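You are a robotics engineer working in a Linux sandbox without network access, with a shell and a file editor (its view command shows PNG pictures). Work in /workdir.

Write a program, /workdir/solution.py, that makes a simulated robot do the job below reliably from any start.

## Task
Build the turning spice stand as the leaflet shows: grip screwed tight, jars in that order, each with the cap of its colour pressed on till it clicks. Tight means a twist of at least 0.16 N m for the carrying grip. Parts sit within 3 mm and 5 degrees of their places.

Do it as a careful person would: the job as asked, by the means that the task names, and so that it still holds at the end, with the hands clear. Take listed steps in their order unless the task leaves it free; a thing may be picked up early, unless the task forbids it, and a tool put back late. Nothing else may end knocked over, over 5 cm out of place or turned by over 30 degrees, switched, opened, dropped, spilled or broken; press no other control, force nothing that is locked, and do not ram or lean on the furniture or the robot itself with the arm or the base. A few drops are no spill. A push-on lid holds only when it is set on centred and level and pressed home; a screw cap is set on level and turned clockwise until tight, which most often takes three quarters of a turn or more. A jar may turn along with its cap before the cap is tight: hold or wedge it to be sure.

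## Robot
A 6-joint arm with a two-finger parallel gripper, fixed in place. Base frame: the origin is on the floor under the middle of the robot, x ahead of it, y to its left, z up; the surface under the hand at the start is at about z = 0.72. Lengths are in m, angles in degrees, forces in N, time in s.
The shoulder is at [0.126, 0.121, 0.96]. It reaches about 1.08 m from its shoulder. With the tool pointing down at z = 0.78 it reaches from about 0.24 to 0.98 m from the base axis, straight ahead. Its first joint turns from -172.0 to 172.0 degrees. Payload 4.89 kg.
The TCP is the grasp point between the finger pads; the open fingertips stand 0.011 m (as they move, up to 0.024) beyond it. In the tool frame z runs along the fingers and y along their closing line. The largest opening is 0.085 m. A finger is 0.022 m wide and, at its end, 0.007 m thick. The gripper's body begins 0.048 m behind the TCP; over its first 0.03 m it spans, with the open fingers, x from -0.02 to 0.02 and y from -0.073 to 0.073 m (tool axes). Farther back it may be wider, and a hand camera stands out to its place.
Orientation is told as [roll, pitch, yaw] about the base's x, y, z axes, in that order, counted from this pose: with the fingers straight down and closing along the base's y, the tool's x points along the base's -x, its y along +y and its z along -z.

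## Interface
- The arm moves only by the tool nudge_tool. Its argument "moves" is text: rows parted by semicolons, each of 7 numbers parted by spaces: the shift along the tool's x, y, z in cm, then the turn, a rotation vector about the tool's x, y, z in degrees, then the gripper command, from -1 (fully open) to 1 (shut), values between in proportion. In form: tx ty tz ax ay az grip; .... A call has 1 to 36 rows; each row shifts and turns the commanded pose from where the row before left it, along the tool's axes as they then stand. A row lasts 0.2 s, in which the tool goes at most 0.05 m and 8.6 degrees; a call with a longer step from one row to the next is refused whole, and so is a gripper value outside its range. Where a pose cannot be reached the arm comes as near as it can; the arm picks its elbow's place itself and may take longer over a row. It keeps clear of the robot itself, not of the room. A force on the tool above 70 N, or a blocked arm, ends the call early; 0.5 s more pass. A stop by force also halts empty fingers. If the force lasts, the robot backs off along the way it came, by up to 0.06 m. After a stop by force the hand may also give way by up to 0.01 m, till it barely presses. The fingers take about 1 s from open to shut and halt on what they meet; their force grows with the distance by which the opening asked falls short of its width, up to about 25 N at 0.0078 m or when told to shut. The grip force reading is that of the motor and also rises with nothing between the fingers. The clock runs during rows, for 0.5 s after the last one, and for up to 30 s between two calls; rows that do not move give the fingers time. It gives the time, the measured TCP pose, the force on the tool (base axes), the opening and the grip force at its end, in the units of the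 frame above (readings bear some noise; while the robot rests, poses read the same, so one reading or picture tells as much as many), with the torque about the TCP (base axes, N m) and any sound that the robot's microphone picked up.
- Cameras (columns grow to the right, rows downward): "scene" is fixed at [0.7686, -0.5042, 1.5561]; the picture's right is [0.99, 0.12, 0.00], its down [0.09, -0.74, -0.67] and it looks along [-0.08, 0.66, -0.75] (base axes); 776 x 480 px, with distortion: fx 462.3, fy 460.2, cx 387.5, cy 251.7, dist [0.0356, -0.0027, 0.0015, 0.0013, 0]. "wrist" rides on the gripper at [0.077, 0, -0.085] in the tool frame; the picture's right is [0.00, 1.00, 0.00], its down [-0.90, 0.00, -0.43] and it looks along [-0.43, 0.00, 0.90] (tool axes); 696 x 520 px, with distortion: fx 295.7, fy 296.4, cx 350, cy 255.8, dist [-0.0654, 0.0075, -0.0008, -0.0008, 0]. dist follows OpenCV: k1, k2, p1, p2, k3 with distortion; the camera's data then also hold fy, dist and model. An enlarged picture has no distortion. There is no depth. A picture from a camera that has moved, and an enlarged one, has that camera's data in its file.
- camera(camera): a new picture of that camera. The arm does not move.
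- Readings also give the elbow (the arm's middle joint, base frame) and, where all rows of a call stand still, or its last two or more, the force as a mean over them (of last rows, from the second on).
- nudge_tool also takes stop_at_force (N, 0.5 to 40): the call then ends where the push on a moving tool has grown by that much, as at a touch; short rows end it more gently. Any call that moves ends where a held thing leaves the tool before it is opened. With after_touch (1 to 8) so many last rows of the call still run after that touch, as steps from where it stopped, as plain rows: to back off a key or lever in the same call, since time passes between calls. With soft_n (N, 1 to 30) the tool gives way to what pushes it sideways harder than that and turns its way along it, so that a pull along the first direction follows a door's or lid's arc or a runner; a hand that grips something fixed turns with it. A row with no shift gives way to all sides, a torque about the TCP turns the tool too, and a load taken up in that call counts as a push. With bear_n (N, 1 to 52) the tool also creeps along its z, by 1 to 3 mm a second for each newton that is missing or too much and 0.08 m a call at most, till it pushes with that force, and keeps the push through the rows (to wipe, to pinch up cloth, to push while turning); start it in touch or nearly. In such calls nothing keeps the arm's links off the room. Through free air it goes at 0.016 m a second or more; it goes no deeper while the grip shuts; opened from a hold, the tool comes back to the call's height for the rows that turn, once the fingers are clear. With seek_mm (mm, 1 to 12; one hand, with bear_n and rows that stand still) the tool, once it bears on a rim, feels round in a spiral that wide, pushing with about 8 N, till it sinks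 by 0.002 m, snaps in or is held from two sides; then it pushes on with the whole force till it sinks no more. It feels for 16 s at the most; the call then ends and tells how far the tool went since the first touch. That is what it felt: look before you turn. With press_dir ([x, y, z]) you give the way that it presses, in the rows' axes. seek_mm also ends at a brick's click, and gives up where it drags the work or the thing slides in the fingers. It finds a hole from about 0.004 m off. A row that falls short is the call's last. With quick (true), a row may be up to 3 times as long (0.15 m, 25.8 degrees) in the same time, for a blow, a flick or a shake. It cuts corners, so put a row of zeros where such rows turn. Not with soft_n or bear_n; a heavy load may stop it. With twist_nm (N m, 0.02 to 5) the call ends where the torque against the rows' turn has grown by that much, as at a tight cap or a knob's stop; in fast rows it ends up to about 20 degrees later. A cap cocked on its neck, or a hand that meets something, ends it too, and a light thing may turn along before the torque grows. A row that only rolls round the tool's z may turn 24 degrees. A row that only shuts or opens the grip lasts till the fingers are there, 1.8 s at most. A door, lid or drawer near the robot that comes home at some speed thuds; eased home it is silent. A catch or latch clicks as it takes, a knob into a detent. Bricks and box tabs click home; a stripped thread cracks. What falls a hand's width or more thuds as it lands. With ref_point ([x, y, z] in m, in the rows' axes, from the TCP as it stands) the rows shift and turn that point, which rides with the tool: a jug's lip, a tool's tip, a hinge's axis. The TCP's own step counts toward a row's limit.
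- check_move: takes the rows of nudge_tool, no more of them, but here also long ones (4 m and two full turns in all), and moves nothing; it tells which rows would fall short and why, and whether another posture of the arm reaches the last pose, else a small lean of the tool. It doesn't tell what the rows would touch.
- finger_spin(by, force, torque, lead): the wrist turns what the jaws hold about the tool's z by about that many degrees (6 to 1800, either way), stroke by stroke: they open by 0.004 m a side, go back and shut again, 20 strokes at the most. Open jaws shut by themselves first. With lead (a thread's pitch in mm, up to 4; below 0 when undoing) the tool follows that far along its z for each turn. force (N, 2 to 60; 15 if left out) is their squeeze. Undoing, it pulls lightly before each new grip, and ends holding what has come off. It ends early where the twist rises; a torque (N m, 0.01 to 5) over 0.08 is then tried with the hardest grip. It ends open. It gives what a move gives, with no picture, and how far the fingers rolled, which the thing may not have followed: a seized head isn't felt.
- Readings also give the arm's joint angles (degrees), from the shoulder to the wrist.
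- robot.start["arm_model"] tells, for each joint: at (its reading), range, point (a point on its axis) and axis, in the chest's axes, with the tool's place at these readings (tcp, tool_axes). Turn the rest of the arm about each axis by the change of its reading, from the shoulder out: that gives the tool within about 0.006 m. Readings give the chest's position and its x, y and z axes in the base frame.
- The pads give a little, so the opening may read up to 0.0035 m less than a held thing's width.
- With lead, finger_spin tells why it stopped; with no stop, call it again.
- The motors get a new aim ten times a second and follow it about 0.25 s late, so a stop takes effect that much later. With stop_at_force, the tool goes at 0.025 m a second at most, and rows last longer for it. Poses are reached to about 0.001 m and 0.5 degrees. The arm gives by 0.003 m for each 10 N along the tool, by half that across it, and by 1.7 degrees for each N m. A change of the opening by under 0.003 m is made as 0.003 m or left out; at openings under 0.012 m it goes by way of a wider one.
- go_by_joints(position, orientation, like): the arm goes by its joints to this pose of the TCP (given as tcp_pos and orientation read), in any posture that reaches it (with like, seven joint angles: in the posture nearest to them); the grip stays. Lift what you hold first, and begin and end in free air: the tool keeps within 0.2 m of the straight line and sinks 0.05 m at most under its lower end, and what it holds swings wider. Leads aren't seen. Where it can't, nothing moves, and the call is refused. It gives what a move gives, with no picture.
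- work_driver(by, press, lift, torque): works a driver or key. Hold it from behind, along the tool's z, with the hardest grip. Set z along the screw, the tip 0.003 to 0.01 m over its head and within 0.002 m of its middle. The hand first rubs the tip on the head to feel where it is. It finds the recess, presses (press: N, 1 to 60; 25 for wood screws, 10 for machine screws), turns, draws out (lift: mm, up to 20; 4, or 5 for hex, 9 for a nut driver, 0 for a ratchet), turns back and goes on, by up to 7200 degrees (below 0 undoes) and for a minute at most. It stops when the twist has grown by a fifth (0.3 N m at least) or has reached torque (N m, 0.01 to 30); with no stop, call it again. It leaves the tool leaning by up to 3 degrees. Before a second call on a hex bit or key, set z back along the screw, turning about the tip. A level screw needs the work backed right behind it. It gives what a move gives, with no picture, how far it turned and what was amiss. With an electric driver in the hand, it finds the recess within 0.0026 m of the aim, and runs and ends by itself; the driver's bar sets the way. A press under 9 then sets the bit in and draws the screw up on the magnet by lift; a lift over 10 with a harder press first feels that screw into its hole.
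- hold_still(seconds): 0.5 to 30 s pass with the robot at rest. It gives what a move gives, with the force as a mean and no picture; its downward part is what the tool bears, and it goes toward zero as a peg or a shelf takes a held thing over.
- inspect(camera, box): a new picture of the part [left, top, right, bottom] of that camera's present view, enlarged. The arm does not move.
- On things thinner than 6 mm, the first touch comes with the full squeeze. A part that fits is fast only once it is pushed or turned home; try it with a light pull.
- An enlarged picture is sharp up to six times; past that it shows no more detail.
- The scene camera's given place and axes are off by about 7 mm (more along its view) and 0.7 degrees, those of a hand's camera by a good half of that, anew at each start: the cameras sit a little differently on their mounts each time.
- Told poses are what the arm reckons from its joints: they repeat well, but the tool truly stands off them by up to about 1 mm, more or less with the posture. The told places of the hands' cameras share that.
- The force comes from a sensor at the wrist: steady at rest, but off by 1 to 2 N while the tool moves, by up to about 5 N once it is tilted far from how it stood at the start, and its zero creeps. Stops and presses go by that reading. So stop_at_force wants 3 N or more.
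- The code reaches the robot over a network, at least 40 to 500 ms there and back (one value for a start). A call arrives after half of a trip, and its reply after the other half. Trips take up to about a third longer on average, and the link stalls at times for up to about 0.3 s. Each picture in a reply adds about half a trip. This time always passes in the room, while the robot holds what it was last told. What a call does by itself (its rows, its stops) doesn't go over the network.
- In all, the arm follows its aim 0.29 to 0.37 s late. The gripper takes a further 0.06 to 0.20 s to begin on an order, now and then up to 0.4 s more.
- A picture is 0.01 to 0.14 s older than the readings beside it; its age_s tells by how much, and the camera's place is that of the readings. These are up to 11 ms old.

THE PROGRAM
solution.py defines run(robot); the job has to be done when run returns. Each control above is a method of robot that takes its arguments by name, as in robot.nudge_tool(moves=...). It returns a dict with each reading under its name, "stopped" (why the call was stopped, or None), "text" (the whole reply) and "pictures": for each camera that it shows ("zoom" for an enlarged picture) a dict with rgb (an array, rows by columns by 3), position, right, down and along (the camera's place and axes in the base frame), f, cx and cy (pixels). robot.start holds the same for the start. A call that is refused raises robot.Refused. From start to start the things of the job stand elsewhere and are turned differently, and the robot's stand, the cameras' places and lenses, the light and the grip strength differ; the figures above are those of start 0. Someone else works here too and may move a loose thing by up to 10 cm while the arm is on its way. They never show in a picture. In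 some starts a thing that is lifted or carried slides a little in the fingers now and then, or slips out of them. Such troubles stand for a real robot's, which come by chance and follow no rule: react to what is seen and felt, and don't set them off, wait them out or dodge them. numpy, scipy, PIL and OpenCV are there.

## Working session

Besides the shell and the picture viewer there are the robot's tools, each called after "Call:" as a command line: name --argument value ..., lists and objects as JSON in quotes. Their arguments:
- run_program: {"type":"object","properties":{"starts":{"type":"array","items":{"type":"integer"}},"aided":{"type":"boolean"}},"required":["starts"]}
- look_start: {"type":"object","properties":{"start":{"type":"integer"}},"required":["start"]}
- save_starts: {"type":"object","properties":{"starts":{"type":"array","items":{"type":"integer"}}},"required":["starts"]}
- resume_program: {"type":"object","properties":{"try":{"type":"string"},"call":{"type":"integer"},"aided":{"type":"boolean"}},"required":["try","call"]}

Start 0 reads:
time: 0.0
tcp_pos: [0.435, -0.0506, 1.0478]
orientation: [0.0, 0.0, 0.0]
ft_force: [0.0, 0.0, 0.0]
wrist_torque: [0.0, 0.0, 0.0]
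gripper_width: 0.0853
finger_force: 0.0
joint angles: [-28.4, -17.9, 0.0, 118.9, 101.0, 90.0, -28.3]
elbow: [-0.0519, 0.068, 1.364]
chest position: [0.0002, 0.0, 0.9599]
chest axes: [[1.0, 0.0002, 0.0], [-0.0002, 1.0, 0.0], [0.0, 0.0, 1.0]]
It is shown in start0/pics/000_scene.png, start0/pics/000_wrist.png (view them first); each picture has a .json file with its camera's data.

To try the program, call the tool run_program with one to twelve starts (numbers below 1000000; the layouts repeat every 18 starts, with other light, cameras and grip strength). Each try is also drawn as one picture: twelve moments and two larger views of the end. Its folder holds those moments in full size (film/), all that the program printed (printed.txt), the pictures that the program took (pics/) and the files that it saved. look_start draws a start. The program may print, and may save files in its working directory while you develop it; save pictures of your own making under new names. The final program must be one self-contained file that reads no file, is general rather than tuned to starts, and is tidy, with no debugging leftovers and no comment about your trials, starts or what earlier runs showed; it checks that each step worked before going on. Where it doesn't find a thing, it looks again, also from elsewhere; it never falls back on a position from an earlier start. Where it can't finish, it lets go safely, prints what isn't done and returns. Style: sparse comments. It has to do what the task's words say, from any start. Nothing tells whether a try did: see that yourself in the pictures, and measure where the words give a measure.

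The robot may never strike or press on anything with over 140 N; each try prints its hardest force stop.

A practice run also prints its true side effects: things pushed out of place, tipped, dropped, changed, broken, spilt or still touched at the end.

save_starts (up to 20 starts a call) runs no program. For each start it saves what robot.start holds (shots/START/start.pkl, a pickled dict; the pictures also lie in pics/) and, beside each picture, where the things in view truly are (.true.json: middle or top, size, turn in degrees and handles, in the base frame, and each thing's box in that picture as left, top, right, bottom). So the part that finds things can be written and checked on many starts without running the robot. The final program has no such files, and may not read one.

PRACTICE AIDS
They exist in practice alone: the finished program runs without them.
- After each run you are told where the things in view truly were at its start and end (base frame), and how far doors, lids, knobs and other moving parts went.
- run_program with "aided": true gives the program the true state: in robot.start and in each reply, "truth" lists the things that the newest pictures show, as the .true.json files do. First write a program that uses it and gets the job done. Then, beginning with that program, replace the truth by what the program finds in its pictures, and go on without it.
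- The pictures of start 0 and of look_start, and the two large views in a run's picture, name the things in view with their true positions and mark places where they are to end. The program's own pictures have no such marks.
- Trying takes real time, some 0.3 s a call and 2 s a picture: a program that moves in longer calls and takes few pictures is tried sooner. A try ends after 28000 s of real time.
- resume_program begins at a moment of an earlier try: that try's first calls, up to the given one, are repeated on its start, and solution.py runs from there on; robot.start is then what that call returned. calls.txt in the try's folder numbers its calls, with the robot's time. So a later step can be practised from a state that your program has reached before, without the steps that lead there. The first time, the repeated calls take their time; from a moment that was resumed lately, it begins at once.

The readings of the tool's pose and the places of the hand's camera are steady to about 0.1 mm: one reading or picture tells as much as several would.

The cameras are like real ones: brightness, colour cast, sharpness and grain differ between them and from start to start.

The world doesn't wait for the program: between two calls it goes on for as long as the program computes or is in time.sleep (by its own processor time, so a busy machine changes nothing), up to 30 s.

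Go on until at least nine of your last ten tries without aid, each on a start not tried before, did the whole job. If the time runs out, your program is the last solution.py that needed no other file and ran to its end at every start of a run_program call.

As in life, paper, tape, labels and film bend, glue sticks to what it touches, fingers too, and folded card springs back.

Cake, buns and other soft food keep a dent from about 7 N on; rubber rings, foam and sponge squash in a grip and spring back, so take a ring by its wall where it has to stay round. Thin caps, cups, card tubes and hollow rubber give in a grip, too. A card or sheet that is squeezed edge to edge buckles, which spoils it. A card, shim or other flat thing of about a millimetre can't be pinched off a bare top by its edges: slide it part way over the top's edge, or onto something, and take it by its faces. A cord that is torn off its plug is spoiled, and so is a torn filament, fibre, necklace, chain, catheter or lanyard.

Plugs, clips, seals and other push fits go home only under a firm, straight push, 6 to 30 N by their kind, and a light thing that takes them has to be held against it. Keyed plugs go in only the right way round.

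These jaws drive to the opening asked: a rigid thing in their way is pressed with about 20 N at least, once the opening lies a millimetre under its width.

```bash
cd /workdir; ls -laR . | head -50; cat start0/pics/*.json; nproc; free -g; python3 -c "import cv2, numpy, scipy; print(cv2.__version__, numpy.__version__, scipy.__version__)"
```

```text
.:
total 16
drwxr-xr-x  4 agent agent 4096 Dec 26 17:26 .
drwxr-xr-x 22 root  root  4096 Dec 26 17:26 ..
drwxr-xr-x  2 agent agent 4096 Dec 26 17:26 pics
drwxr-xr-x  3 agent agent 4096 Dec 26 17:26 start0

./pics:
total 8
drwxr-xr-x 2 agent agent 4096 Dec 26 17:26 .
drwxr-xr-x 4 agent agent 4096 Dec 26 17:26 ..

./start0:
total 12
drwxr-xr-x 3 agent agent 4096 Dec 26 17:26 .
drwxr-xr-x 4 agent agent 4096 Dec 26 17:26 ..
drwxr-xr-x 2 agent agent 4096 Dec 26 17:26 pics

./start0/pics:
total 1020
drwxr-xr-x 2 agent agent   4096 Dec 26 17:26 .
drwxr-xr-x 3 agent agent   4096 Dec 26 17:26 ..
-rw-r--r-- 1 agent agent    275 Jan  1  1970 000_scene.json
-rw-r--r-- 1 agent agent 498216 Jan  1  1970 000_scene.png
-rw-r--r-- 1 agent agent    278 Jan  1  1970 000_wrist.json
-rw-r--r-- 1 agent agent 524809 Jan  1  1970 000_wrist.png
{"position": [0.7686, -0.5042, 1.5561], "right": [0.9922, 0.1245, 0.0], "down": [0.093, -0.7407, -0.6654], "along": [-0.0829, 0.6602, -0.7465], "f": 462.3, "cx": 387.5, "cy": 251.7, "fy": 460.2, "dist": [0.0356, -0.0027, 0.0015, 0.0013, 0], "model": "radial", "age_s": 0.102}{"position": [0.3576, -0.0503, 1.1328], "right": [0.0007, 1.0, -0.0009], "down": [0.9029, -0.0002, 0.4298], "along": [0.4298, -0.0011, -0.9029], "f": 295.7, "cx": 350.0, "cy": 255.8, "fy": 296.4, "dist": [-0.0654, 0.0075, -0.0008, -0.0008, 0], "model": "radial", "age_s": 0.034}2
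               total        used        free      shared  buff/cache   available
Mem:               3           0           3           0           0           3
Swap:              0           0           0
4.12.0 2.3.5 1.16.1
```

View /workdir/start0/pics/000_scene.png

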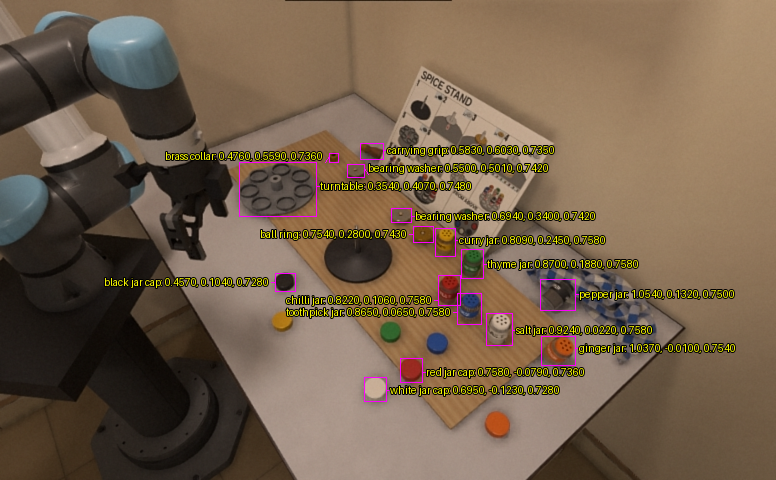

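View /workdir/start0/pics/000_wrist.png

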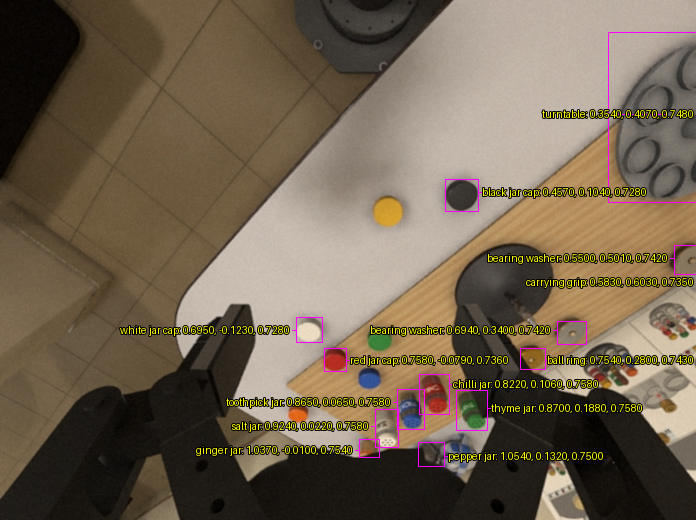

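Call:
save_starts --starts '[0,1,2,3,4,5,6,7,8,9,10,11,12,13,14,15,16,17]'

```text
shots/0: start.pkl, pics/000_scene.true.json, pics/000_wrist.true.json
shots/1: start.pkl, pics/000_scene.true.json, pics/000_wrist.true.json
shots/2: start.pkl, pics/000_scene.true.json, pics/000_wrist.true.json
shots/3: start.pkl, pics/000_scene.true.json, pics/000_wrist.true.json
shots/4: start.pkl, pics/000_scene.true.json, pics/000_wrist.true.json
shots/5: start.pkl, pics/000_scene.true.json, pics/000_wrist.true.json
shots/6: start.pkl, pics/000_scene.true.json, pics/000_wrist.true.json
shots/7: start.pkl, pics/000_scene.true.json, pics/000_wrist.true.json
shots/8: start.pkl, pics/000_scene.true.json, pics/000_wrist.true.json
shots/9: start.pkl, pics/000_scene.true.json, pics/000_wrist.true.json
shots/10: start.pkl, pics/000_scene.true.json, pics/000_wrist.true.json
shots/11: start.pkl, pics/000_scene.true.json, pics/000_wrist.true.json
shots/12: start.pkl, pics/000_scene.true.json, pics/000_wrist.true.json
shots/13: start.pkl, pics/000_scene.true.json, pics/000_wrist.true.json
shots/14: start.pkl, pics/000_scene.true.json, pics/000_wrist.true.json
shots/15: start.pkl, pics/000_scene.true.json, pics/000_wrist.true.json
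shots/16: start.pkl, pics/000_scene.true.json, pics/000_wrist.true.json
shots/17: start.pkl, pics/000_scene.true.json, pics/000_wrist.true.json
```

```bash
cd /workdir; ls -R shots/0; cat shots/0/pics/000_scene.true.json; echo; python3 -c "
import pickle
s=pickle.load(open('shots/0/start.pkl','rb'))
for k,v in s.items():
    if k=='pictures':
        for c,p in v.items(): print(c,{a:(b.shape if hasattr(b,'shape') else b) for a,b in p.items()})
    else: print(k,':',v)
"
```

```text
shots/0:
pics
start.pkl

shots/0/pics:
000_scene.json
000_scene.png
000_scene.true.json
000_wrist.json
000_wrist.png
000_wrist.true.json
{"time_s": 0.0, "things": [{"name": "bearing washer", "centre": [0.694, 0.34, 0.742], "size": [0.05, 0.05, 0.004], "yaw": -45.0, "tilt": 0, "foot_top_z": [0.74, 0.744], "box": [391, 208, 411, 222]}, {"name": "ball ring", "centre": [0.754, 0.28, 0.743], "size": [0.05, 0.05, 0.006], "yaw": -45.0, "tilt": 0, "foot_top_z": [0.74, 0.746], "box": [413, 226, 433, 242]}, {"name": "bearing washer", "centre": [0.55, 0.501, 0.742], "size": [0.05, 0.05, 0.004], "yaw": -45.0, "tilt": 0, "foot_top_z": [0.74, 0.744], "box": [347, 164, 364, 177]}, {"name": "turntable", "centre": [0.354, 0.407, 0.748], "size": [0.202, 0.197, 0.04], "yaw": 85.0, "tilt": 0, "foot_top_z": [0.728, 0.768], "handles": [[0.354, 0.407, 0.762]], "box": [239, 162, 316, 216]}, {"name": "brass collar", "centre": [0.476, 0.559, 0.736], "size": [0.026, 0.026, 0.016], "yaw": -25.0, "tilt": 0, "foot_top_z": [0.728, 0.744], "box": [329, 153, 338, 162]}, {"name": "salt jar", "centre": [0.924, 0.022, 0.758], "size": [0.042, 0.042, 0.06], "yaw": -31.0, "tilt": 0, "foot_top_z": [0.728, 0.788], "box": [486, 313, 512, 345]}, {"name": "pepper jar", "centre": [1.054, 0.132, 0.75], "size": [0.042, 0.042, 0.06], "yaw":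 103.0, "tilt": 69, "foot_top_z": [0.712, 0.788], "box": [540, 279, 575, 310]}, {"name": "chilli jar", "centre": [0.822, 0.106, 0.758], "size": [0.042, 0.042, 0.06], "yaw": -45.0, "tilt": 0, "foot_top_z": [0.728, 0.788], "box": [438, 275, 460, 305]}, {"name": "curry jar", "centre": [0.809, 0.245, 0.758], "size": [0.042, 0.042, 0.06], "yaw": 124.0, "tilt": 0, "foot_top_z": [0.728, 0.788], "box": [435, 228, 455, 256]}, {"name": "thyme jar", "centre": [0.87, 0.188, 0.758], "size": [0.042, 0.042, 0.06], "yaw": 157.0, "tilt": 0, "foot_top_z": [0.728, 0.788], "box": [461, 249, 483, 278]}, {"name": "ginger jar", "centre": [1.037, -0.01, 0.754], "size": [0.042, 0.042, 0.06], "yaw": 104.0, "tilt": 14, "foot_top_z": [0.718, 0.79], "box": [541, 336, 575, 365]}, {"name": "toothpick jar", "centre": [0.865, 0.065, 0.758], "size": [0.042, 0.042, 0.06], "yaw": -57.0, "tilt": 0, "foot_top_z": [0.728, 0.788], "box": [457, 293, 481, 324]}, {"name": "carrying grip", "centre": [0.583, 0.603, 0.735], "size": [0.03, 0.03, 0.078], "yaw": 68.0, "tilt": 86, "foot_top_z": [0.712, 0.757], "box": [360, 143, 383, 159]}, {"name": "white jar cap", "centre": [0.695, -0.123, 0.728], "size": [0.042, 0.042, 0.016], "yaw": 12.0, "tilt": 0, "foot_top_z": [0.72, 0.736], "box": [364, 377, 386, 401]}, {"name": "black jar cap", "centre": [0.457, 0.104, 0.728], "size": [0.042, 0.042, 0.016], "yaw": 173.0, "tilt": 0, "foot_top_z": [0.72, 0.736], "box": [275, 273, 295, 291]}, {"name": "red jar cap", "centre": [0.758, -0.079, 0.736], "size": [0.042, 0.042, 0.016], "yaw": 128.0, "tilt": 0, "foot_top_z": [0.728, 0.744], "box": [400, 358, 422, 382]}]}
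stopped : None
text : time: 0.0
tcp_pos: [0.435, -0.0506, 1.0478]
orientation: [0.0, 0.0, 0.0]
ft_force: [0.0, 0.0, 0.0]
wrist_torque: [0.0, 0.0, 0.0]
gripper_width: 0.0853
finger_force: 0.0
joint angles: [-28.4, -17.9, 0.0, 118.9, 101.0, 90.0, -28.3]
elbow: [-0.0519, 0.068, 1.364]
chest position: [0.0002, 0.0, 0.9599]
chest axes: [[1.0, 0.0002, 0.0], [-0.0002, 1.0, 0.0], [0.0, 0.0, 1.0]]
time : 0.0
tcp_pos : [0.435, -0.0506, 1.0478]
orientation : [0.0, 0.0, 0.0]
ft_force : [0.0, 0.0, 0.0]
wrist_torque : [0.0, 0.0, 0.0]
gripper_width : 0.0853
finger_force : 0.0
joint angles : [-28.4, -17.9, 0.0, 118.9, 101.0, 90.0, -28.3]
elbow : [-0.0519, 0.068, 1.364]
chest position : [0.0002, 0.0, 0.9599]
chest axes : [[1.0, 0.0002, 0.0], [-0.0002, 1.0, 0.0], [0.0, 0.0, 1.0]]
scene {'position': (3,), 'right': (3,), 'down': (3,), 'along': (3,), 'f': 462.3, 'cx': 387.5, 'cy': 251.7, 'fy': 460.2, 'dist': (5,), 'model': 'radial', 'age_s': 0.102, 'rgb': (480, 776, 3)}
wrist {'position': (3,), 'right': (3,), 'down': (3,), 'along': (3,), 'f': 295.7, 'cx': 350.0, 'cy': 255.8, 'fy': 296.4, 'dist': (5,), 'model': 'radial', 'age_s': 0.034, 'rgb': (520, 696, 3)}
arm_model : {'at': [-28.38, -17.93, 0.0, 118.9, 100.96, 90.03, -28.32], 'range': [[-170.0, 170.0], [-95.0, 112.0], [0.0, 0.0], [2.0, 164.0], [-66.0, 273.0], [-170.0, 170.0], [-175.0, 175.0]], 'point': [[0.06, 0.0, 0.0], [0.1256, 0.1214, 0.0], [0.1256, 0.1214, 0.0], [-0.0518, 0.0684, 0.4044], [0.2868, -0.1146, 0.3298], [0.3472, -0.0028, 0.3298], [0.4351, -0.0504, 0.2298]], 'axis': [[0.0, 0.0, 1.0], [0.4753, 0.8798, 0.0], [0.0, 0.0, 0.0], [0.4753, 0.8798, 0.0], [-0.4753, -0.8798, 0.0], [-0.8798, 0.4753, 0.0], [-0.0003, -0.0005, -1.0]], 'slides': [False, False, False, False, False, False, False], 'tcp': [0.4351, -0.0505, 0.0877], 'tool_axes':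 [[-1.0, 0.001, 0.0003], [0.001, 1.0, -0.0005], [-0.0003, -0.0005, -1.0]]}
```

```bash
cd /workdir; mkdir -p dev; cat > dev/mont.py <<'E'
import pickle,cv2,numpy as np
for g in range(3):
    ims=[]
    for s in range(g*6,g*6+6):
        d=pickle.load(open(f'shots/{s}/start.pkl','rb'))
        im=d['scene']['rgb'][:,:,::-1].copy()
        print(s,im.shape,d['wrist']['rgb'].shape,d['tcp_pos'],d['orientation'],np.round(d['scene']['position'],2),d['scene']['f'],d['wrist']['f'],d['joint angles'],d['chest position'])
        im=cv2.resize(im,(776,480))
        cv2.putText(im,str(s),(10,30),0,1,(0,255,0),2)
        ims.append(im)
    cv2.imwrite(f'dev/m{g}.png',np.vstack([np.hstack(ims[i*2:i*2+2]) for i in range(3)]))
E
python3 dev/mont.py
```

```text
Traceback (most recent call last):
  File "/workdir/dev/mont.py", line 6, in <module>
    im=d['scene']['rgb'][:,:,::-1].copy()
       ~^^^^^^^^^
KeyError: 'scene'
```

View /workdir/dev/m0.png

```text
The path /workdir/dev/m0.png does not exist. Please provide a valid path.
```

View /workdir/dev/m1.png

```text
The path /workdir/dev/m1.png does not exist. Please provide a valid path.
```

View /workdir/dev/m2.png

```text
The path /workdir/dev/m2.png does not exist. Please provide a valid path.
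```

```bash
cd /workdir; sed -i "s/d\['scene'\]/d['pictures']['scene']/g; s/d\['wrist'\]/d['pictures']['wrist']/g" dev/mont.py; python3 dev/mont.py
```

```text
0 (480, 776, 3) (520, 696, 3) [0.435, -0.0506, 1.0478] [0.0, 0.0, 0.0] [ 0.77 -0.5   1.56] 462.3 295.7 [-28.4, -17.9, 0.0, 118.9, 101.0, 90.0, -28.3] [0.0002, 0.0, 0.9599]
1 (480, 776, 3) (520, 696, 3) [0.3237, 0.4101, 1.0211] [0.0, 0.0, 0.1] [ 0.66 -0.65  1.89] 619.3 295.7 [41.3, -0.5, 0.0, 108.6, 108.1, 90.0, 41.2] [-0.0, -0.0001, 0.9601]
2 (480, 776, 3) (520, 696, 3) [0.2137, 0.5014, 0.9996] [0.0, 0.0, 0.0] [0.26 0.15 1.86] 667.8 295.7 [58.2, 5.6, 0.0, 105.5, 111.1, 90.0, 58.2] [-0.0, -0.0001, 0.96]
3 (480, 776, 3) (520, 696, 3) [0.5657, 0.0459, 1.0148] [0.0, 0.0, 0.0] [ 0.59 -0.02  1.85] 502.5 295.7 [-10.1, 2.6, 0.0, 106.4, 109.0, 90.0, -10.2] [-0.0001, 0.0, 0.96]
4 (480, 776, 3) (520, 696, 3) [0.1399, 0.4387, 1.0198] [0.0, 0.0, 0.0] [0.41 0.05 1.87] 647.2 295.7 [62.2, -6.4, 0.0, 114.3, 107.9, 90.0, 62.2] [-0.0, 0.0001, 0.96]
5 (480, 776, 3) (520, 696, 3) [0.2442, 0.5511, 1.0659] [0.0, -0.1, 0.0] [0.29 0.14 1.91] 668.7 295.7 [58.2, 10.8, 0.0, 89.4, 100.2, 90.1, 58.2] [0.0001, -0.0001, 0.96]
6 (480, 776, 3) (520, 696, 3) [0.3871, 0.3111, 1.0352] [0.0, 0.0, 0.1] [0.34 0.16 1.82] 668.7 295.7 [26.3, -6.3, 0.0, 111.9, 105.6, 90.0, 26.2] [0.0, -0.0001, 0.96]
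7 (480, 776, 3) (520, 696, 3) [0.4737, 0.3874, 0.9689] [0.0, 0.0, 0.0] [0.13 0.13 2.17] 668.7 295.7 [29.4, 12.8, 0.0, 101.8, 114.6, 90.0, 29.5] [-0.0001, -0.0001, 0.9598]
8 (480, 776, 3) (520, 696, 3) [0.5117, 0.2888, 1.0024] [0.0, 0.0, 0.0] [0.5  0.14 1.85] 499.5 295.7 [18.1, 7.0, 0.0, 103.5, 110.6, 90.0, 18.1] [-0.0002, 0.0001, 0.96]
9 (480, 776, 3) (520, 696, 3) [0.552, 0.0971, 1.0357] [-0.1, 0.0, 0.1] [ 0.55 -0.15  1.83] 535.5 295.7 [-4.3, 0.9, 0.0, 105.0, 105.8, 90.1, -4.4] [0.0001, -0.0001, 0.9601]
10 (480, 776, 3) (520, 696, 3) [0.193, 0.55, 1.0521] [0.0, 0.0, 0.0] [0.55 0.04 1.87] 541.6 295.7 [62.7, 9.1, 0.0, 93.5, 102.6, 90.0, 62.6] [-0.0001, -0.0, 0.9598]
11 (480, 776, 3) (520, 696, 3) [0.6251, -0.0141, 1.041] [0.0, -0.1, 0.1] [ 0.54 -0.04  1.84] 508.9 295.7 [-15.1, 9.3, 0.0, 94.9, 104.3, 90.0, -15.3] [0.0, 0.0001, 0.96]
12 (480, 776, 3) (520, 696, 3) [0.1315, 0.4266, 1.0549] [0.1, 0.0, -0.1] [0.3  0.09 1.94] 668.7 295.7 [62.4, -9.8, 0.0, 111.9, 102.1, 89.9, 62.5] [-0.0, -0.0001, 0.96]
13 (480, 776, 3) (520, 696, 3) [0.1088, 0.4665, 1.055] [0.0, 0.0, 0.0] [0.31 0.29 1.85] 580.8 295.7 [67.4, -4.4, 0.0, 107.2, 102.8, 90.0, 67.4] [0.0, -0.0, 0.9598]
14 (480, 776, 3) (520, 696, 3) [0.551, 0.2773, 1.0255] [0.0, 0.0, 0.0] [ 0.32 -0.09  2.19] 668.7 295.7 [15.7, 9.7, 0.0, 96.8, 106.5, 90.0, 15.7] [0.0001, -0.0, 0.96]
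15 (480, 776, 3) (520, 696, 3) [0.1064, 0.5503, 1.0678] [0.0, 0.0, 0.0] [ 0.46 -0.12  1.84] 574.9 295.7 [71.2, 6.8, 0.0, 93.8, 100.6, 90.0, 71.1] [-0.0001, 0.0002, 0.96]
16 (480, 776, 3) (520, 696, 3) [0.2272, 0.4318, 1.0729] [-0.1, 0.0, 0.1] [0.3  0.2  1.81] 654.7 295.7 [52.1, -5.7, 0.0, 105.7, 99.9, 90.1, 52.0] [0.0, 0.0, 0.96]
17 (480, 776, 3) (520, 696, 3) [0.3019, 0.5026, 0.9982] [0.0, -0.1, 0.0] [ 0.47 -0.07  1.81] 514.7 295.7 [50.4, 10.1, 0.0, 100.6, 110.7, 90.1, 50.4] [0.0001, 0.0, 0.96]
```

View /workdir/dev/m0.png

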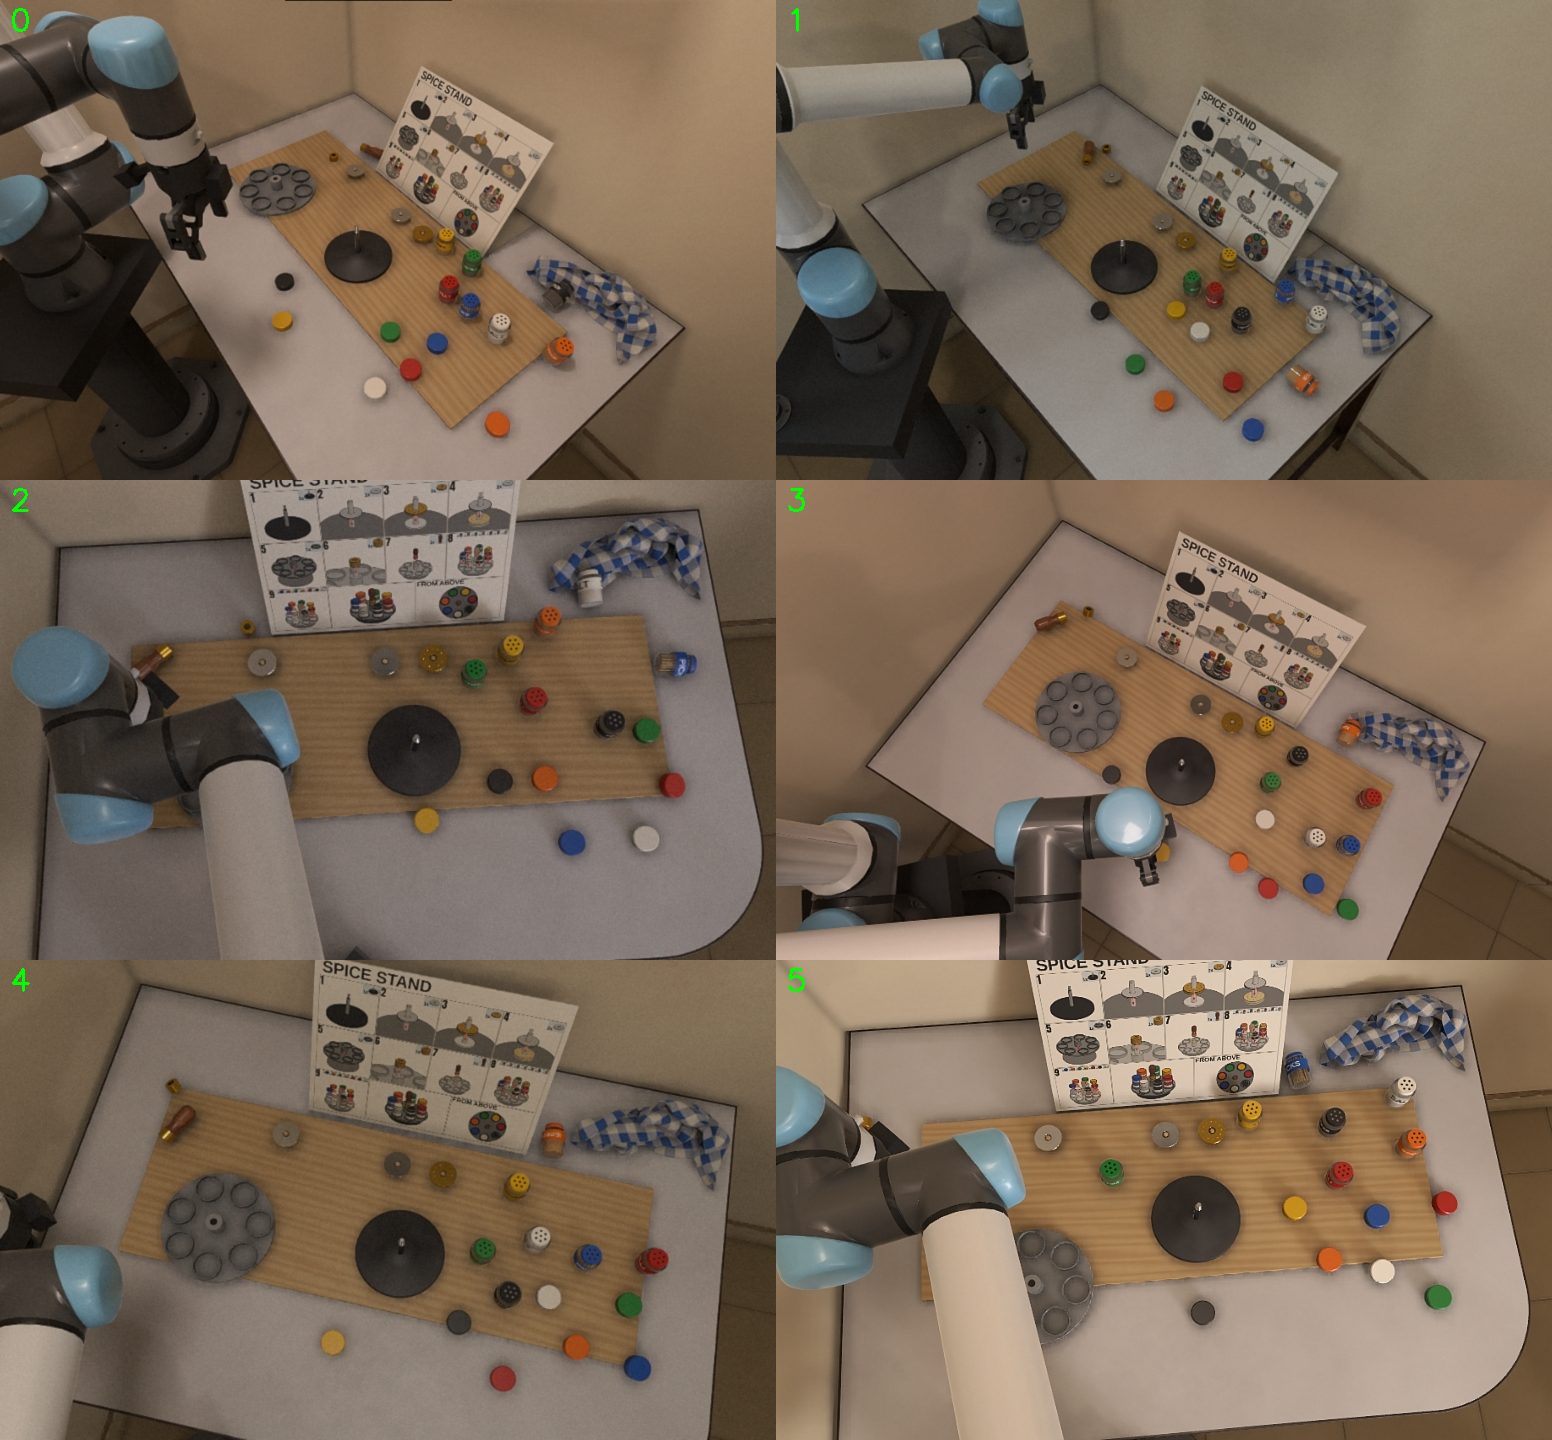

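View /workdir/dev/m1.png

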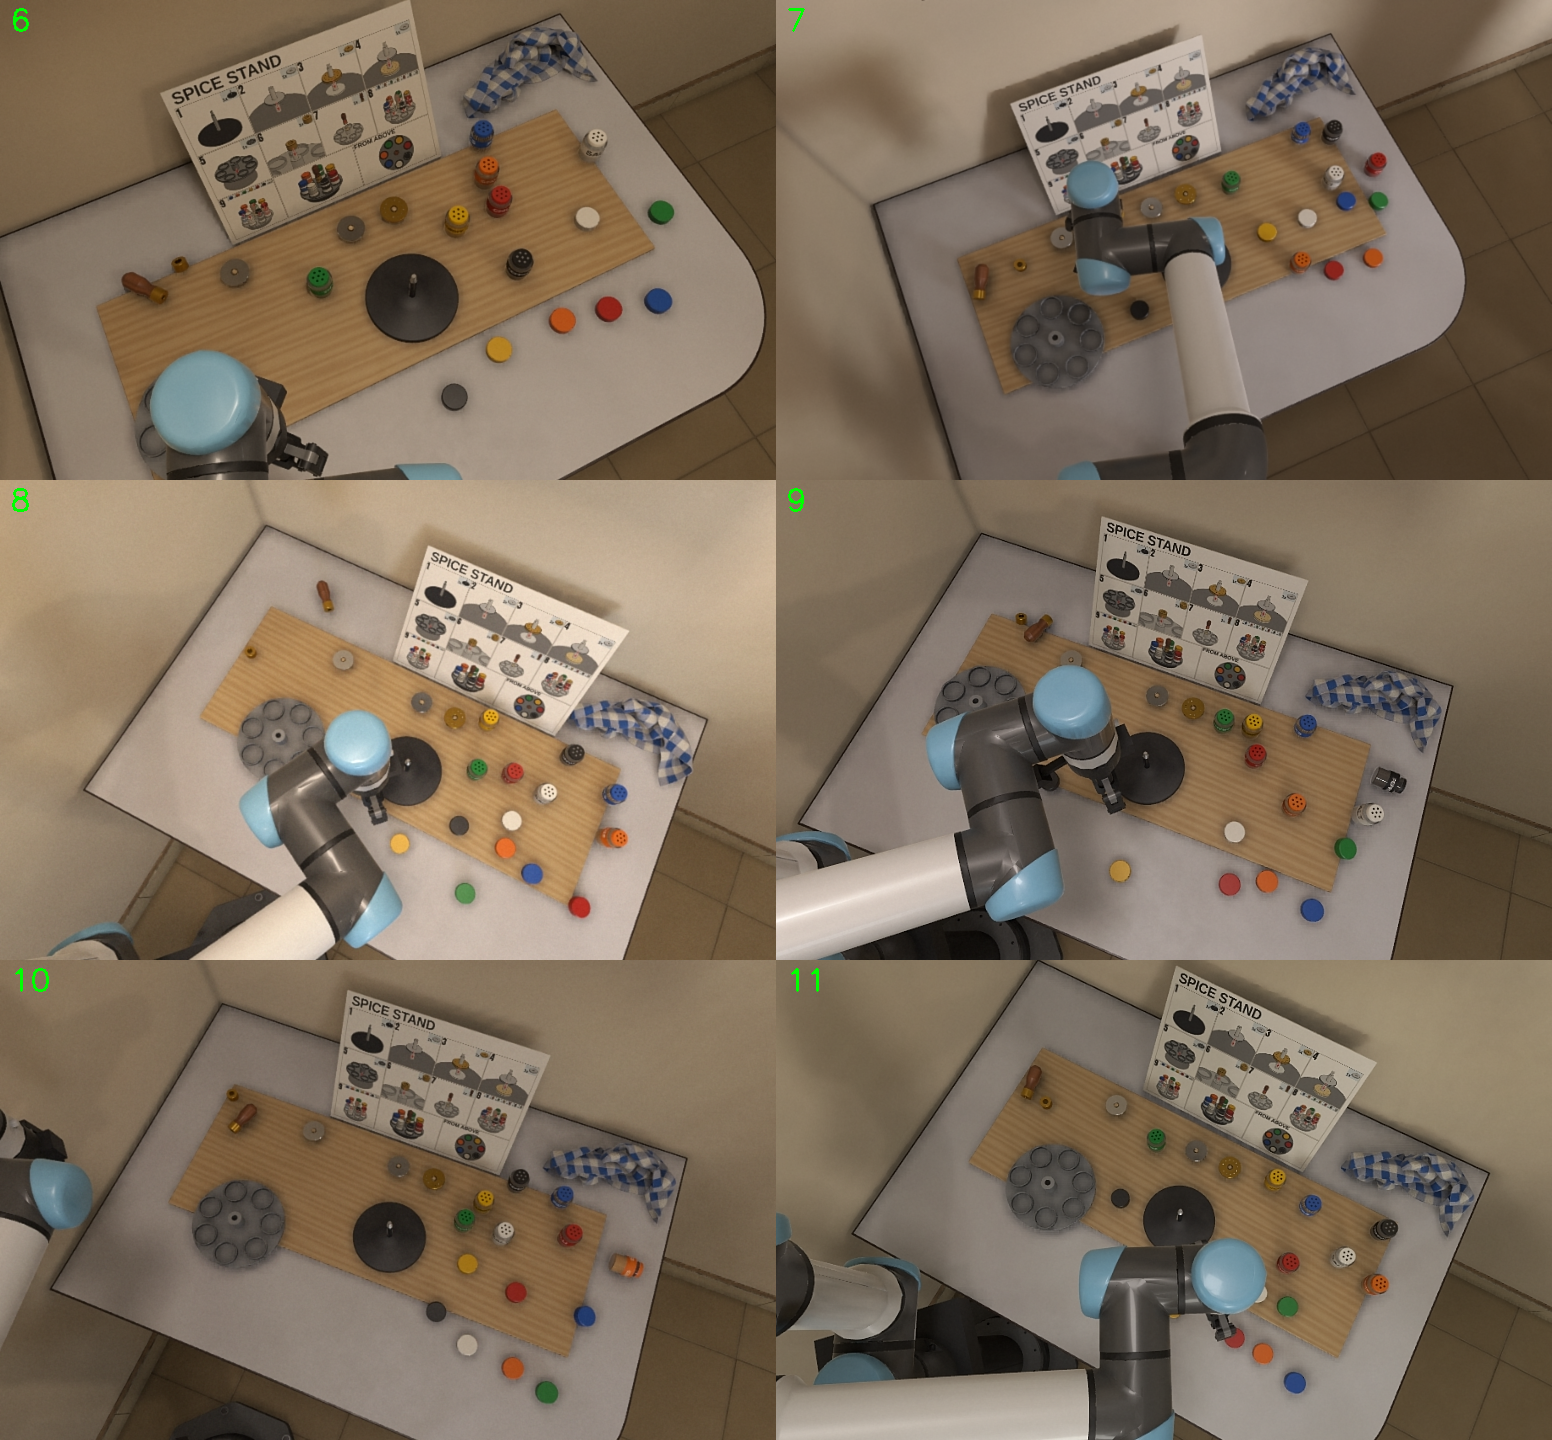

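View /workdir/dev/m2.png

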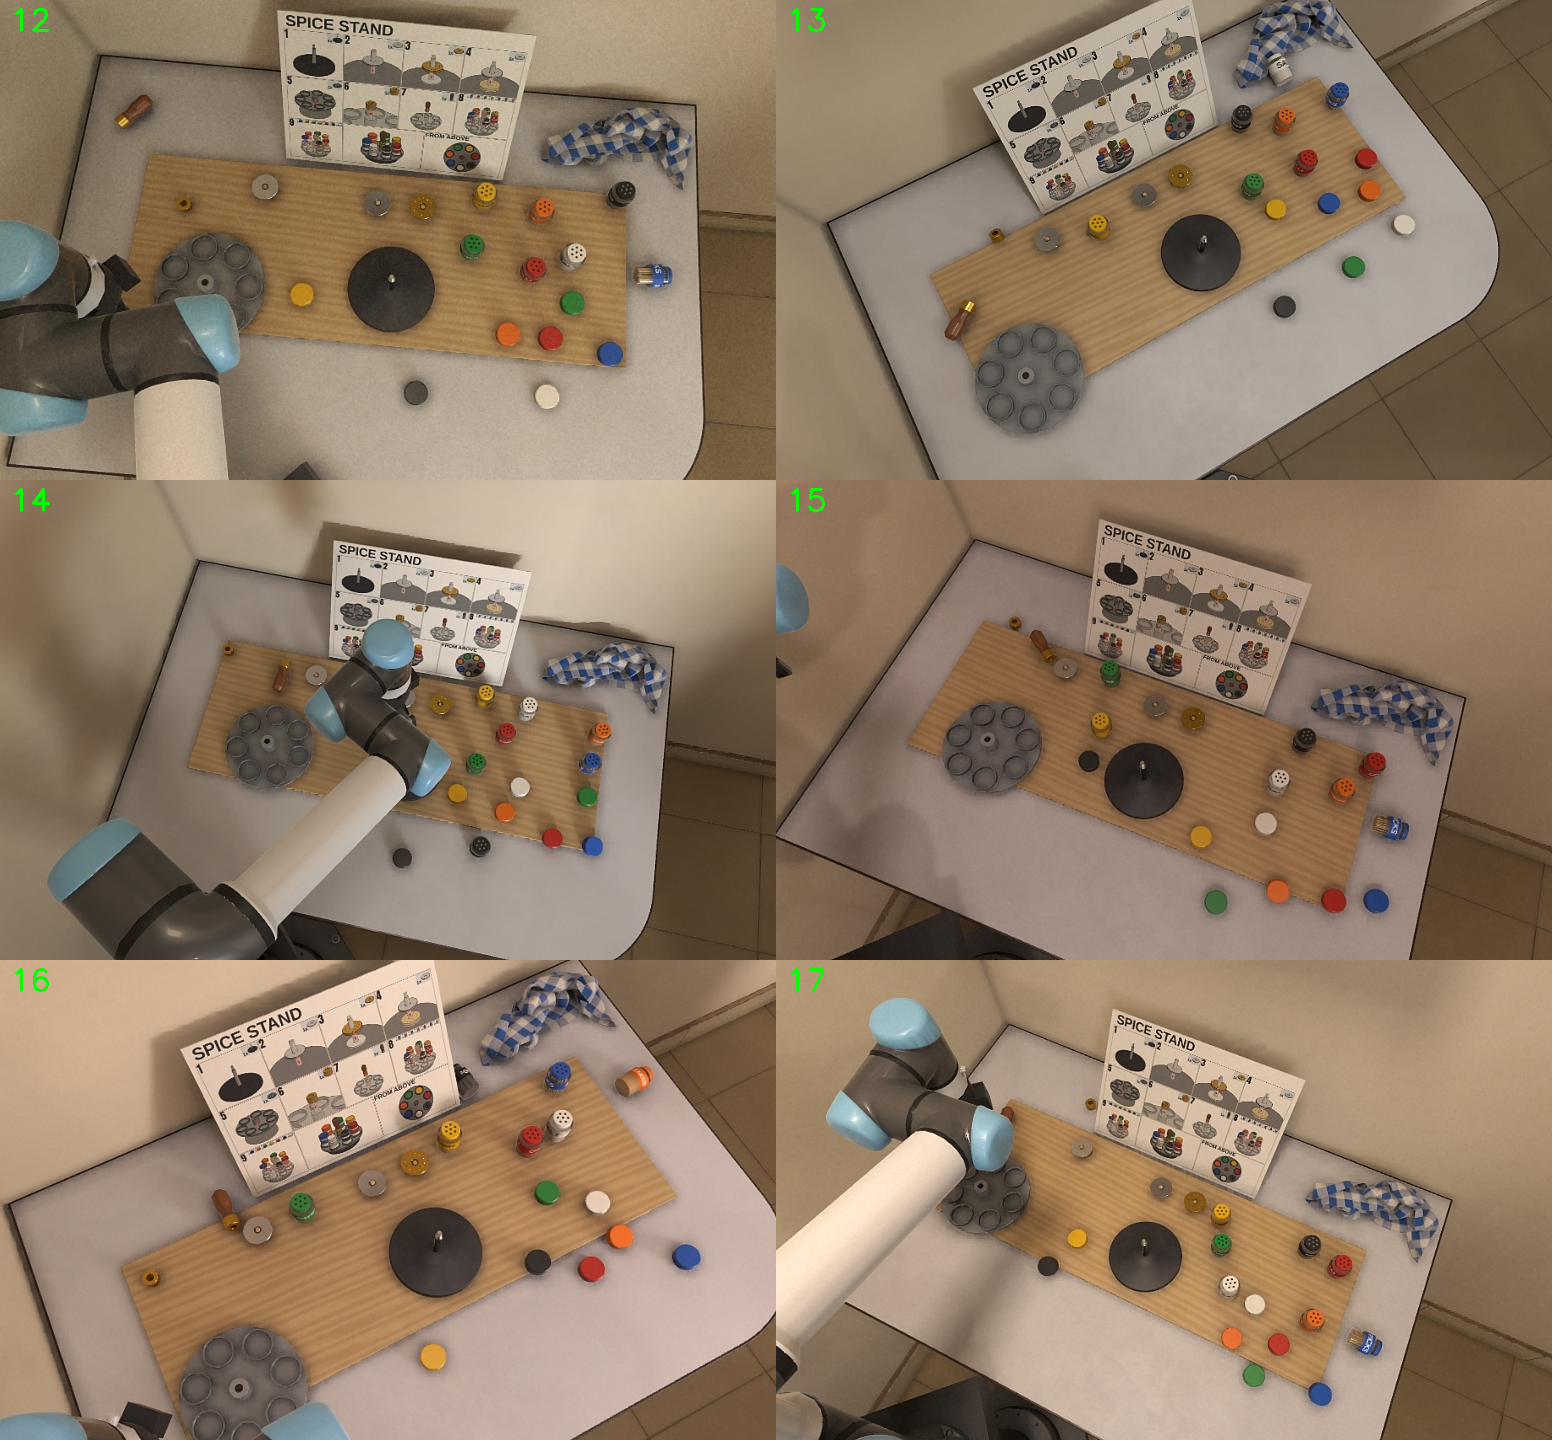

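```bash
cd /workdir; cat > dev/tr.py <<'E'
import json,sys
for s in range(18):
    th={}
    for c in ('scene','wrist'):
        for t in json.load(open(f'shots/{s}/pics/000_{c}.true.json'))['things']:
            th[(t['name'],tuple(t['centre']))]=t
    print('--',s,len(th))
    for k,t in th.items():
        if s in (2,6) or t['tilt']>0: print('  ',t['name'],t['centre'],t['size'] if s==2 else '',t['yaw'],t['tilt'],t['foot_top_z'])
E
python3 dev/tr.py
cat > solution.py <<'E'
import numpy as np, cv2
def run(robot):
    print(robot.start.get('truth'))
    r=robot.inspect(camera='scene',box=[150,0,450,250])
    print(r['text'])
    print({k:(v.shape if hasattr(v,'shape') else v) for k,v in r['pictures']['zoom'].items()})
    r=robot.inspect(camera='scene',box=[290,110,450,220])
    r=robot.inspect(camera='scene',box=[170,70,330,190])
    r=robot.inspect(camera='scene',box=[290,20,450,140])
    r=robot.inspect(camera='scene',box=[210,140,370,260])
    r=robot.inspect(camera='scene',box=[100,220,260,320])
    r=robot.inspect(camera='scene',box=[320,180,480,350])
    r=robot.nudge_tool(moves="0 0 0 0 0 0 -1")
    print(r['text']); print(r.keys(), r['pictures'].keys())
E
```

```text
-- 0 16
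   pepper jar [1.054, 0.132, 0.75]  103.0 69 [0.712, 0.788]
   ginger jar [1.037, -0.01, 0.754]  104.0 14 [0.718, 0.79]
   carrying grip [0.583, 0.603, 0.735]  68.0 86 [0.712, 0.757]
-- 1 16
   ginger jar [0.932, -0.018, 0.741]  46.0 90 [0.711, 0.77]
   carrying grip [0.404, 0.663, 0.743]  -90.0 88 [0.726, 0.759]
   black jar cap [0.495, 0.14, 0.732]  80.0 12 [0.718, 0.746]
-- 2 16
   bearing washer [0.552, 0.411, 0.742] [0.05, 0.05, 0.004] -45.0 0 [0.74, 0.744]
   ball ring [0.612, 0.351, 0.743] [0.05, 0.05, 0.006] -45.0 0 [0.74, 0.746]
   bearing washer [0.409, 0.571, 0.742] [0.05, 0.05, 0.004] -45.0 0 [0.74, 0.744]
   turntable [0.234, 0.476, 0.748] [0.202, 0.197, 0.04] -102.0 0 [0.728, 0.768]
   brass collar [0.441, 0.641, 0.728] [0.026, 0.026, 0.016] 46.0 0 [0.72, 0.736]
   salt jar [0.897, 0.225, 0.746] [0.042, 0.042, 0.06] 94.0 79 [0.716, 0.776]
   pepper jar [0.713, 0.048, 0.758] [0.042, 0.042, 0.06] -13.0 0 [0.728, 0.788]
   chilli jar [0.66, 0.17, 0.758] [0.042, 0.042, 0.06] 22.0 0 [0.728, 0.788]
   curry jar [0.706, 0.257, 0.758] [0.042, 0.042, 0.06] -45.0 0 [0.728, 0.788]
   thyme jar [0.632, 0.277, 0.758] [0.042, 0.042, 0.06] -75.0 0 [0.728, 0.788]
   ginger jar [0.791, 0.242, 0.758] [0.042, 0.042, 0.06] 80.0 0 [0.728, 0.788]
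   toothpick jar [0.883, 0.027, 0.741] [0.042, 0.042, 0.06] -141.0 90 [0.711, 0.77]
   carrying grip [0.281, 0.718, 0.743] [0.03, 0.03, 0.078] -4.0 88 [0.726, 0.759]
   white jar cap [0.606, -0.116, 0.728] [0.042, 0.042, 0.016] 51.0 0 [0.72, 0.736]
   black jar cap [0.52, 0.124, 0.736] [0.042, 0.042, 0.016] -45.0 0 [0.728, 0.744]
   red jar cap [0.706, -0.096, 0.735] [0.042, 0.042, 0.016] 4.0 20 [0.718, 0.752]
-- 3 16
   brass collar [0.554, 0.651, 0.734]  -58.0 34 [0.718, 0.749]
   ginger jar [1.078, 0.19, 0.743]  -64.0 87 [0.717, 0.768]
   carrying grip [0.458, 0.64, 0.743]  10.0 88 [0.726, 0.759]
   red jar cap [0.798, -0.094, 0.732]  113.0 12 [0.719, 0.746]
-- 4 16
   brass collar [0.384, 0.739, 0.733]  -10.0 34 [0.717, 0.749]
   ginger jar [0.93, 0.262, 0.741]  -40.0 90 [0.711, 0.77]
   carrying grip [0.356, 0.66, 0.743]  -161.0 88 [0.726, 0.759]
-- 5 16
   toothpick jar [0.883, 0.305, 0.741]  143.0 90 [0.711, 0.77]
   carrying grip [0.263, 0.829, 0.735]  126.0 86 [0.712, 0.757]
   white jar cap [0.675, -0.039, 0.732]  -42.0 13 [0.72, 0.745]
   red jar cap [0.848, -0.054, 0.732]  -72.0 12 [0.718, 0.746]
-- 6 16
   bearing washer [0.8, 0.376, 0.742]  -45.0 0 [0.74, 0.744]
   ball ring [0.86, 0.316, 0.743]  -45.0 0 [0.74, 0.746]
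   bearing washer [0.656, 0.536, 0.742]  -45.0 0 [0.74, 0.744]
   turntable [0.412, 0.489, 0.748]  21.0 0 [0.728, 0.768]
   brass collar [0.641, 0.635, 0.733]  -61.0 31 [0.718, 0.748]
   salt jar [1.096, 0.009, 0.758]  124.0 0 [0.728, 0.788]
   pepper jar [0.822, 0.077, 0.758]  -81.0 0 [0.728, 0.788]
   chilli jar [0.928, 0.142, 0.758]  -45.0 0 [0.728, 0.788]
   curry jar [0.865, 0.201, 0.758]  79.0 0 [0.728, 0.788]
   thyme jar [0.681, 0.387, 0.758]  9.0 0 [0.728, 0.788]
   ginger jar [0.977, 0.178, 0.758]  -43.0 0 [0.728, 0.788]
   toothpick jar [1.049, 0.208, 0.758]  15.0 0 [0.728, 0.788]
   carrying grip [0.581, 0.67, 0.743]  -98.0 88 [0.726, 0.759]
   white jar cap [0.957, -0.016, 0.736]  35.0 0 [0.728, 0.744]
   black jar cap [0.575, 0.116, 0.728]  -35.0 0 [0.72, 0.736]
   red jar cap [0.804, -0.089, 0.728]  94.0 0 [0.72, 0.736]
-- 7 16
   carrying grip [0.354, 0.659, 0.743]  -159.0 88 [0.726, 0.759]
-- 8 16
   ginger jar [0.974, 0.065, 0.754]  14.0 13 [0.718, 0.789]
   carrying grip [0.557, 0.827, 0.735]  -3.0 86 [0.712, 0.757]
   red jar cap [0.858, -0.045, 0.732]  -78.0 12 [0.718, 0.746]
-- 9 16
   brass collar [0.517, 0.621, 0.733]  -33.0 26 [0.719, 0.747]
   salt jar [1.009, -0.111, 0.754]  -138.0 13 [0.719, 0.788]
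   pepper jar [1.091, -0.066, 0.741]  42.0 90 [0.711, 0.77]
   carrying grip [0.544, 0.575, 0.741]  33.0 77 [0.718, 0.764]
-- 10 16
   ginger jar [1.111, 0.08, 0.741]  -133.0 90 [0.716, 0.765]
   carrying grip [0.482, 0.739, 0.743]  -152.0 88 [0.726, 0.759]
   black jar cap [0.703, 0.151, 0.733]  40.0 15 [0.72, 0.747]
-- 11 16
   carrying grip [0.411, 0.579, 0.743]  154.0 86 [0.72, 0.765]
-- 12 16
   toothpick jar [0.848, -0.016, 0.741]  -130.0 90 [0.711, 0.77]
   carrying grip [0.309, 0.863, 0.735]  93.0 86 [0.712, 0.757]
-- 13 16
   brass collar [0.568, 0.709, 0.733]  165.0 30 [0.717, 0.749]
   salt jar [1.087, 0.245, 0.747]  141.0 76 [0.712, 0.782]
   carrying grip [0.386, 0.714, 0.743]  -8.0 88 [0.726, 0.759]
-- 14 16
   carrying grip [0.445, 0.578, 0.743]  46.0 88 [0.726, 0.759]
-- 15 16
   toothpick jar [0.969, -0.043, 0.741]  -130.0 90 [0.716, 0.765]
   carrying grip [0.486, 0.61, 0.743]  -83.0 88 [0.726, 0.759]
-- 16 16
   pepper jar [0.98, 0.281, 0.741]  143.0 90 [0.712, 0.77]
   ginger jar [1.075, -0.026, 0.741]  49.0 90 [0.716, 0.765]
   carrying grip [0.605, 0.605, 0.738]  42.0 97 [0.719, 0.758]
-- 17 16
   toothpick jar [0.896, -0.049, 0.741]  -135.0 90 [0.716, 0.765]
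   carrying grip [0.324, 0.7, 0.743]  -116.0 88 [0.726, 0.759]
   black jar cap [0.331, 0.316, 0.734]  -156.0 18 [0.718, 0.75]
```

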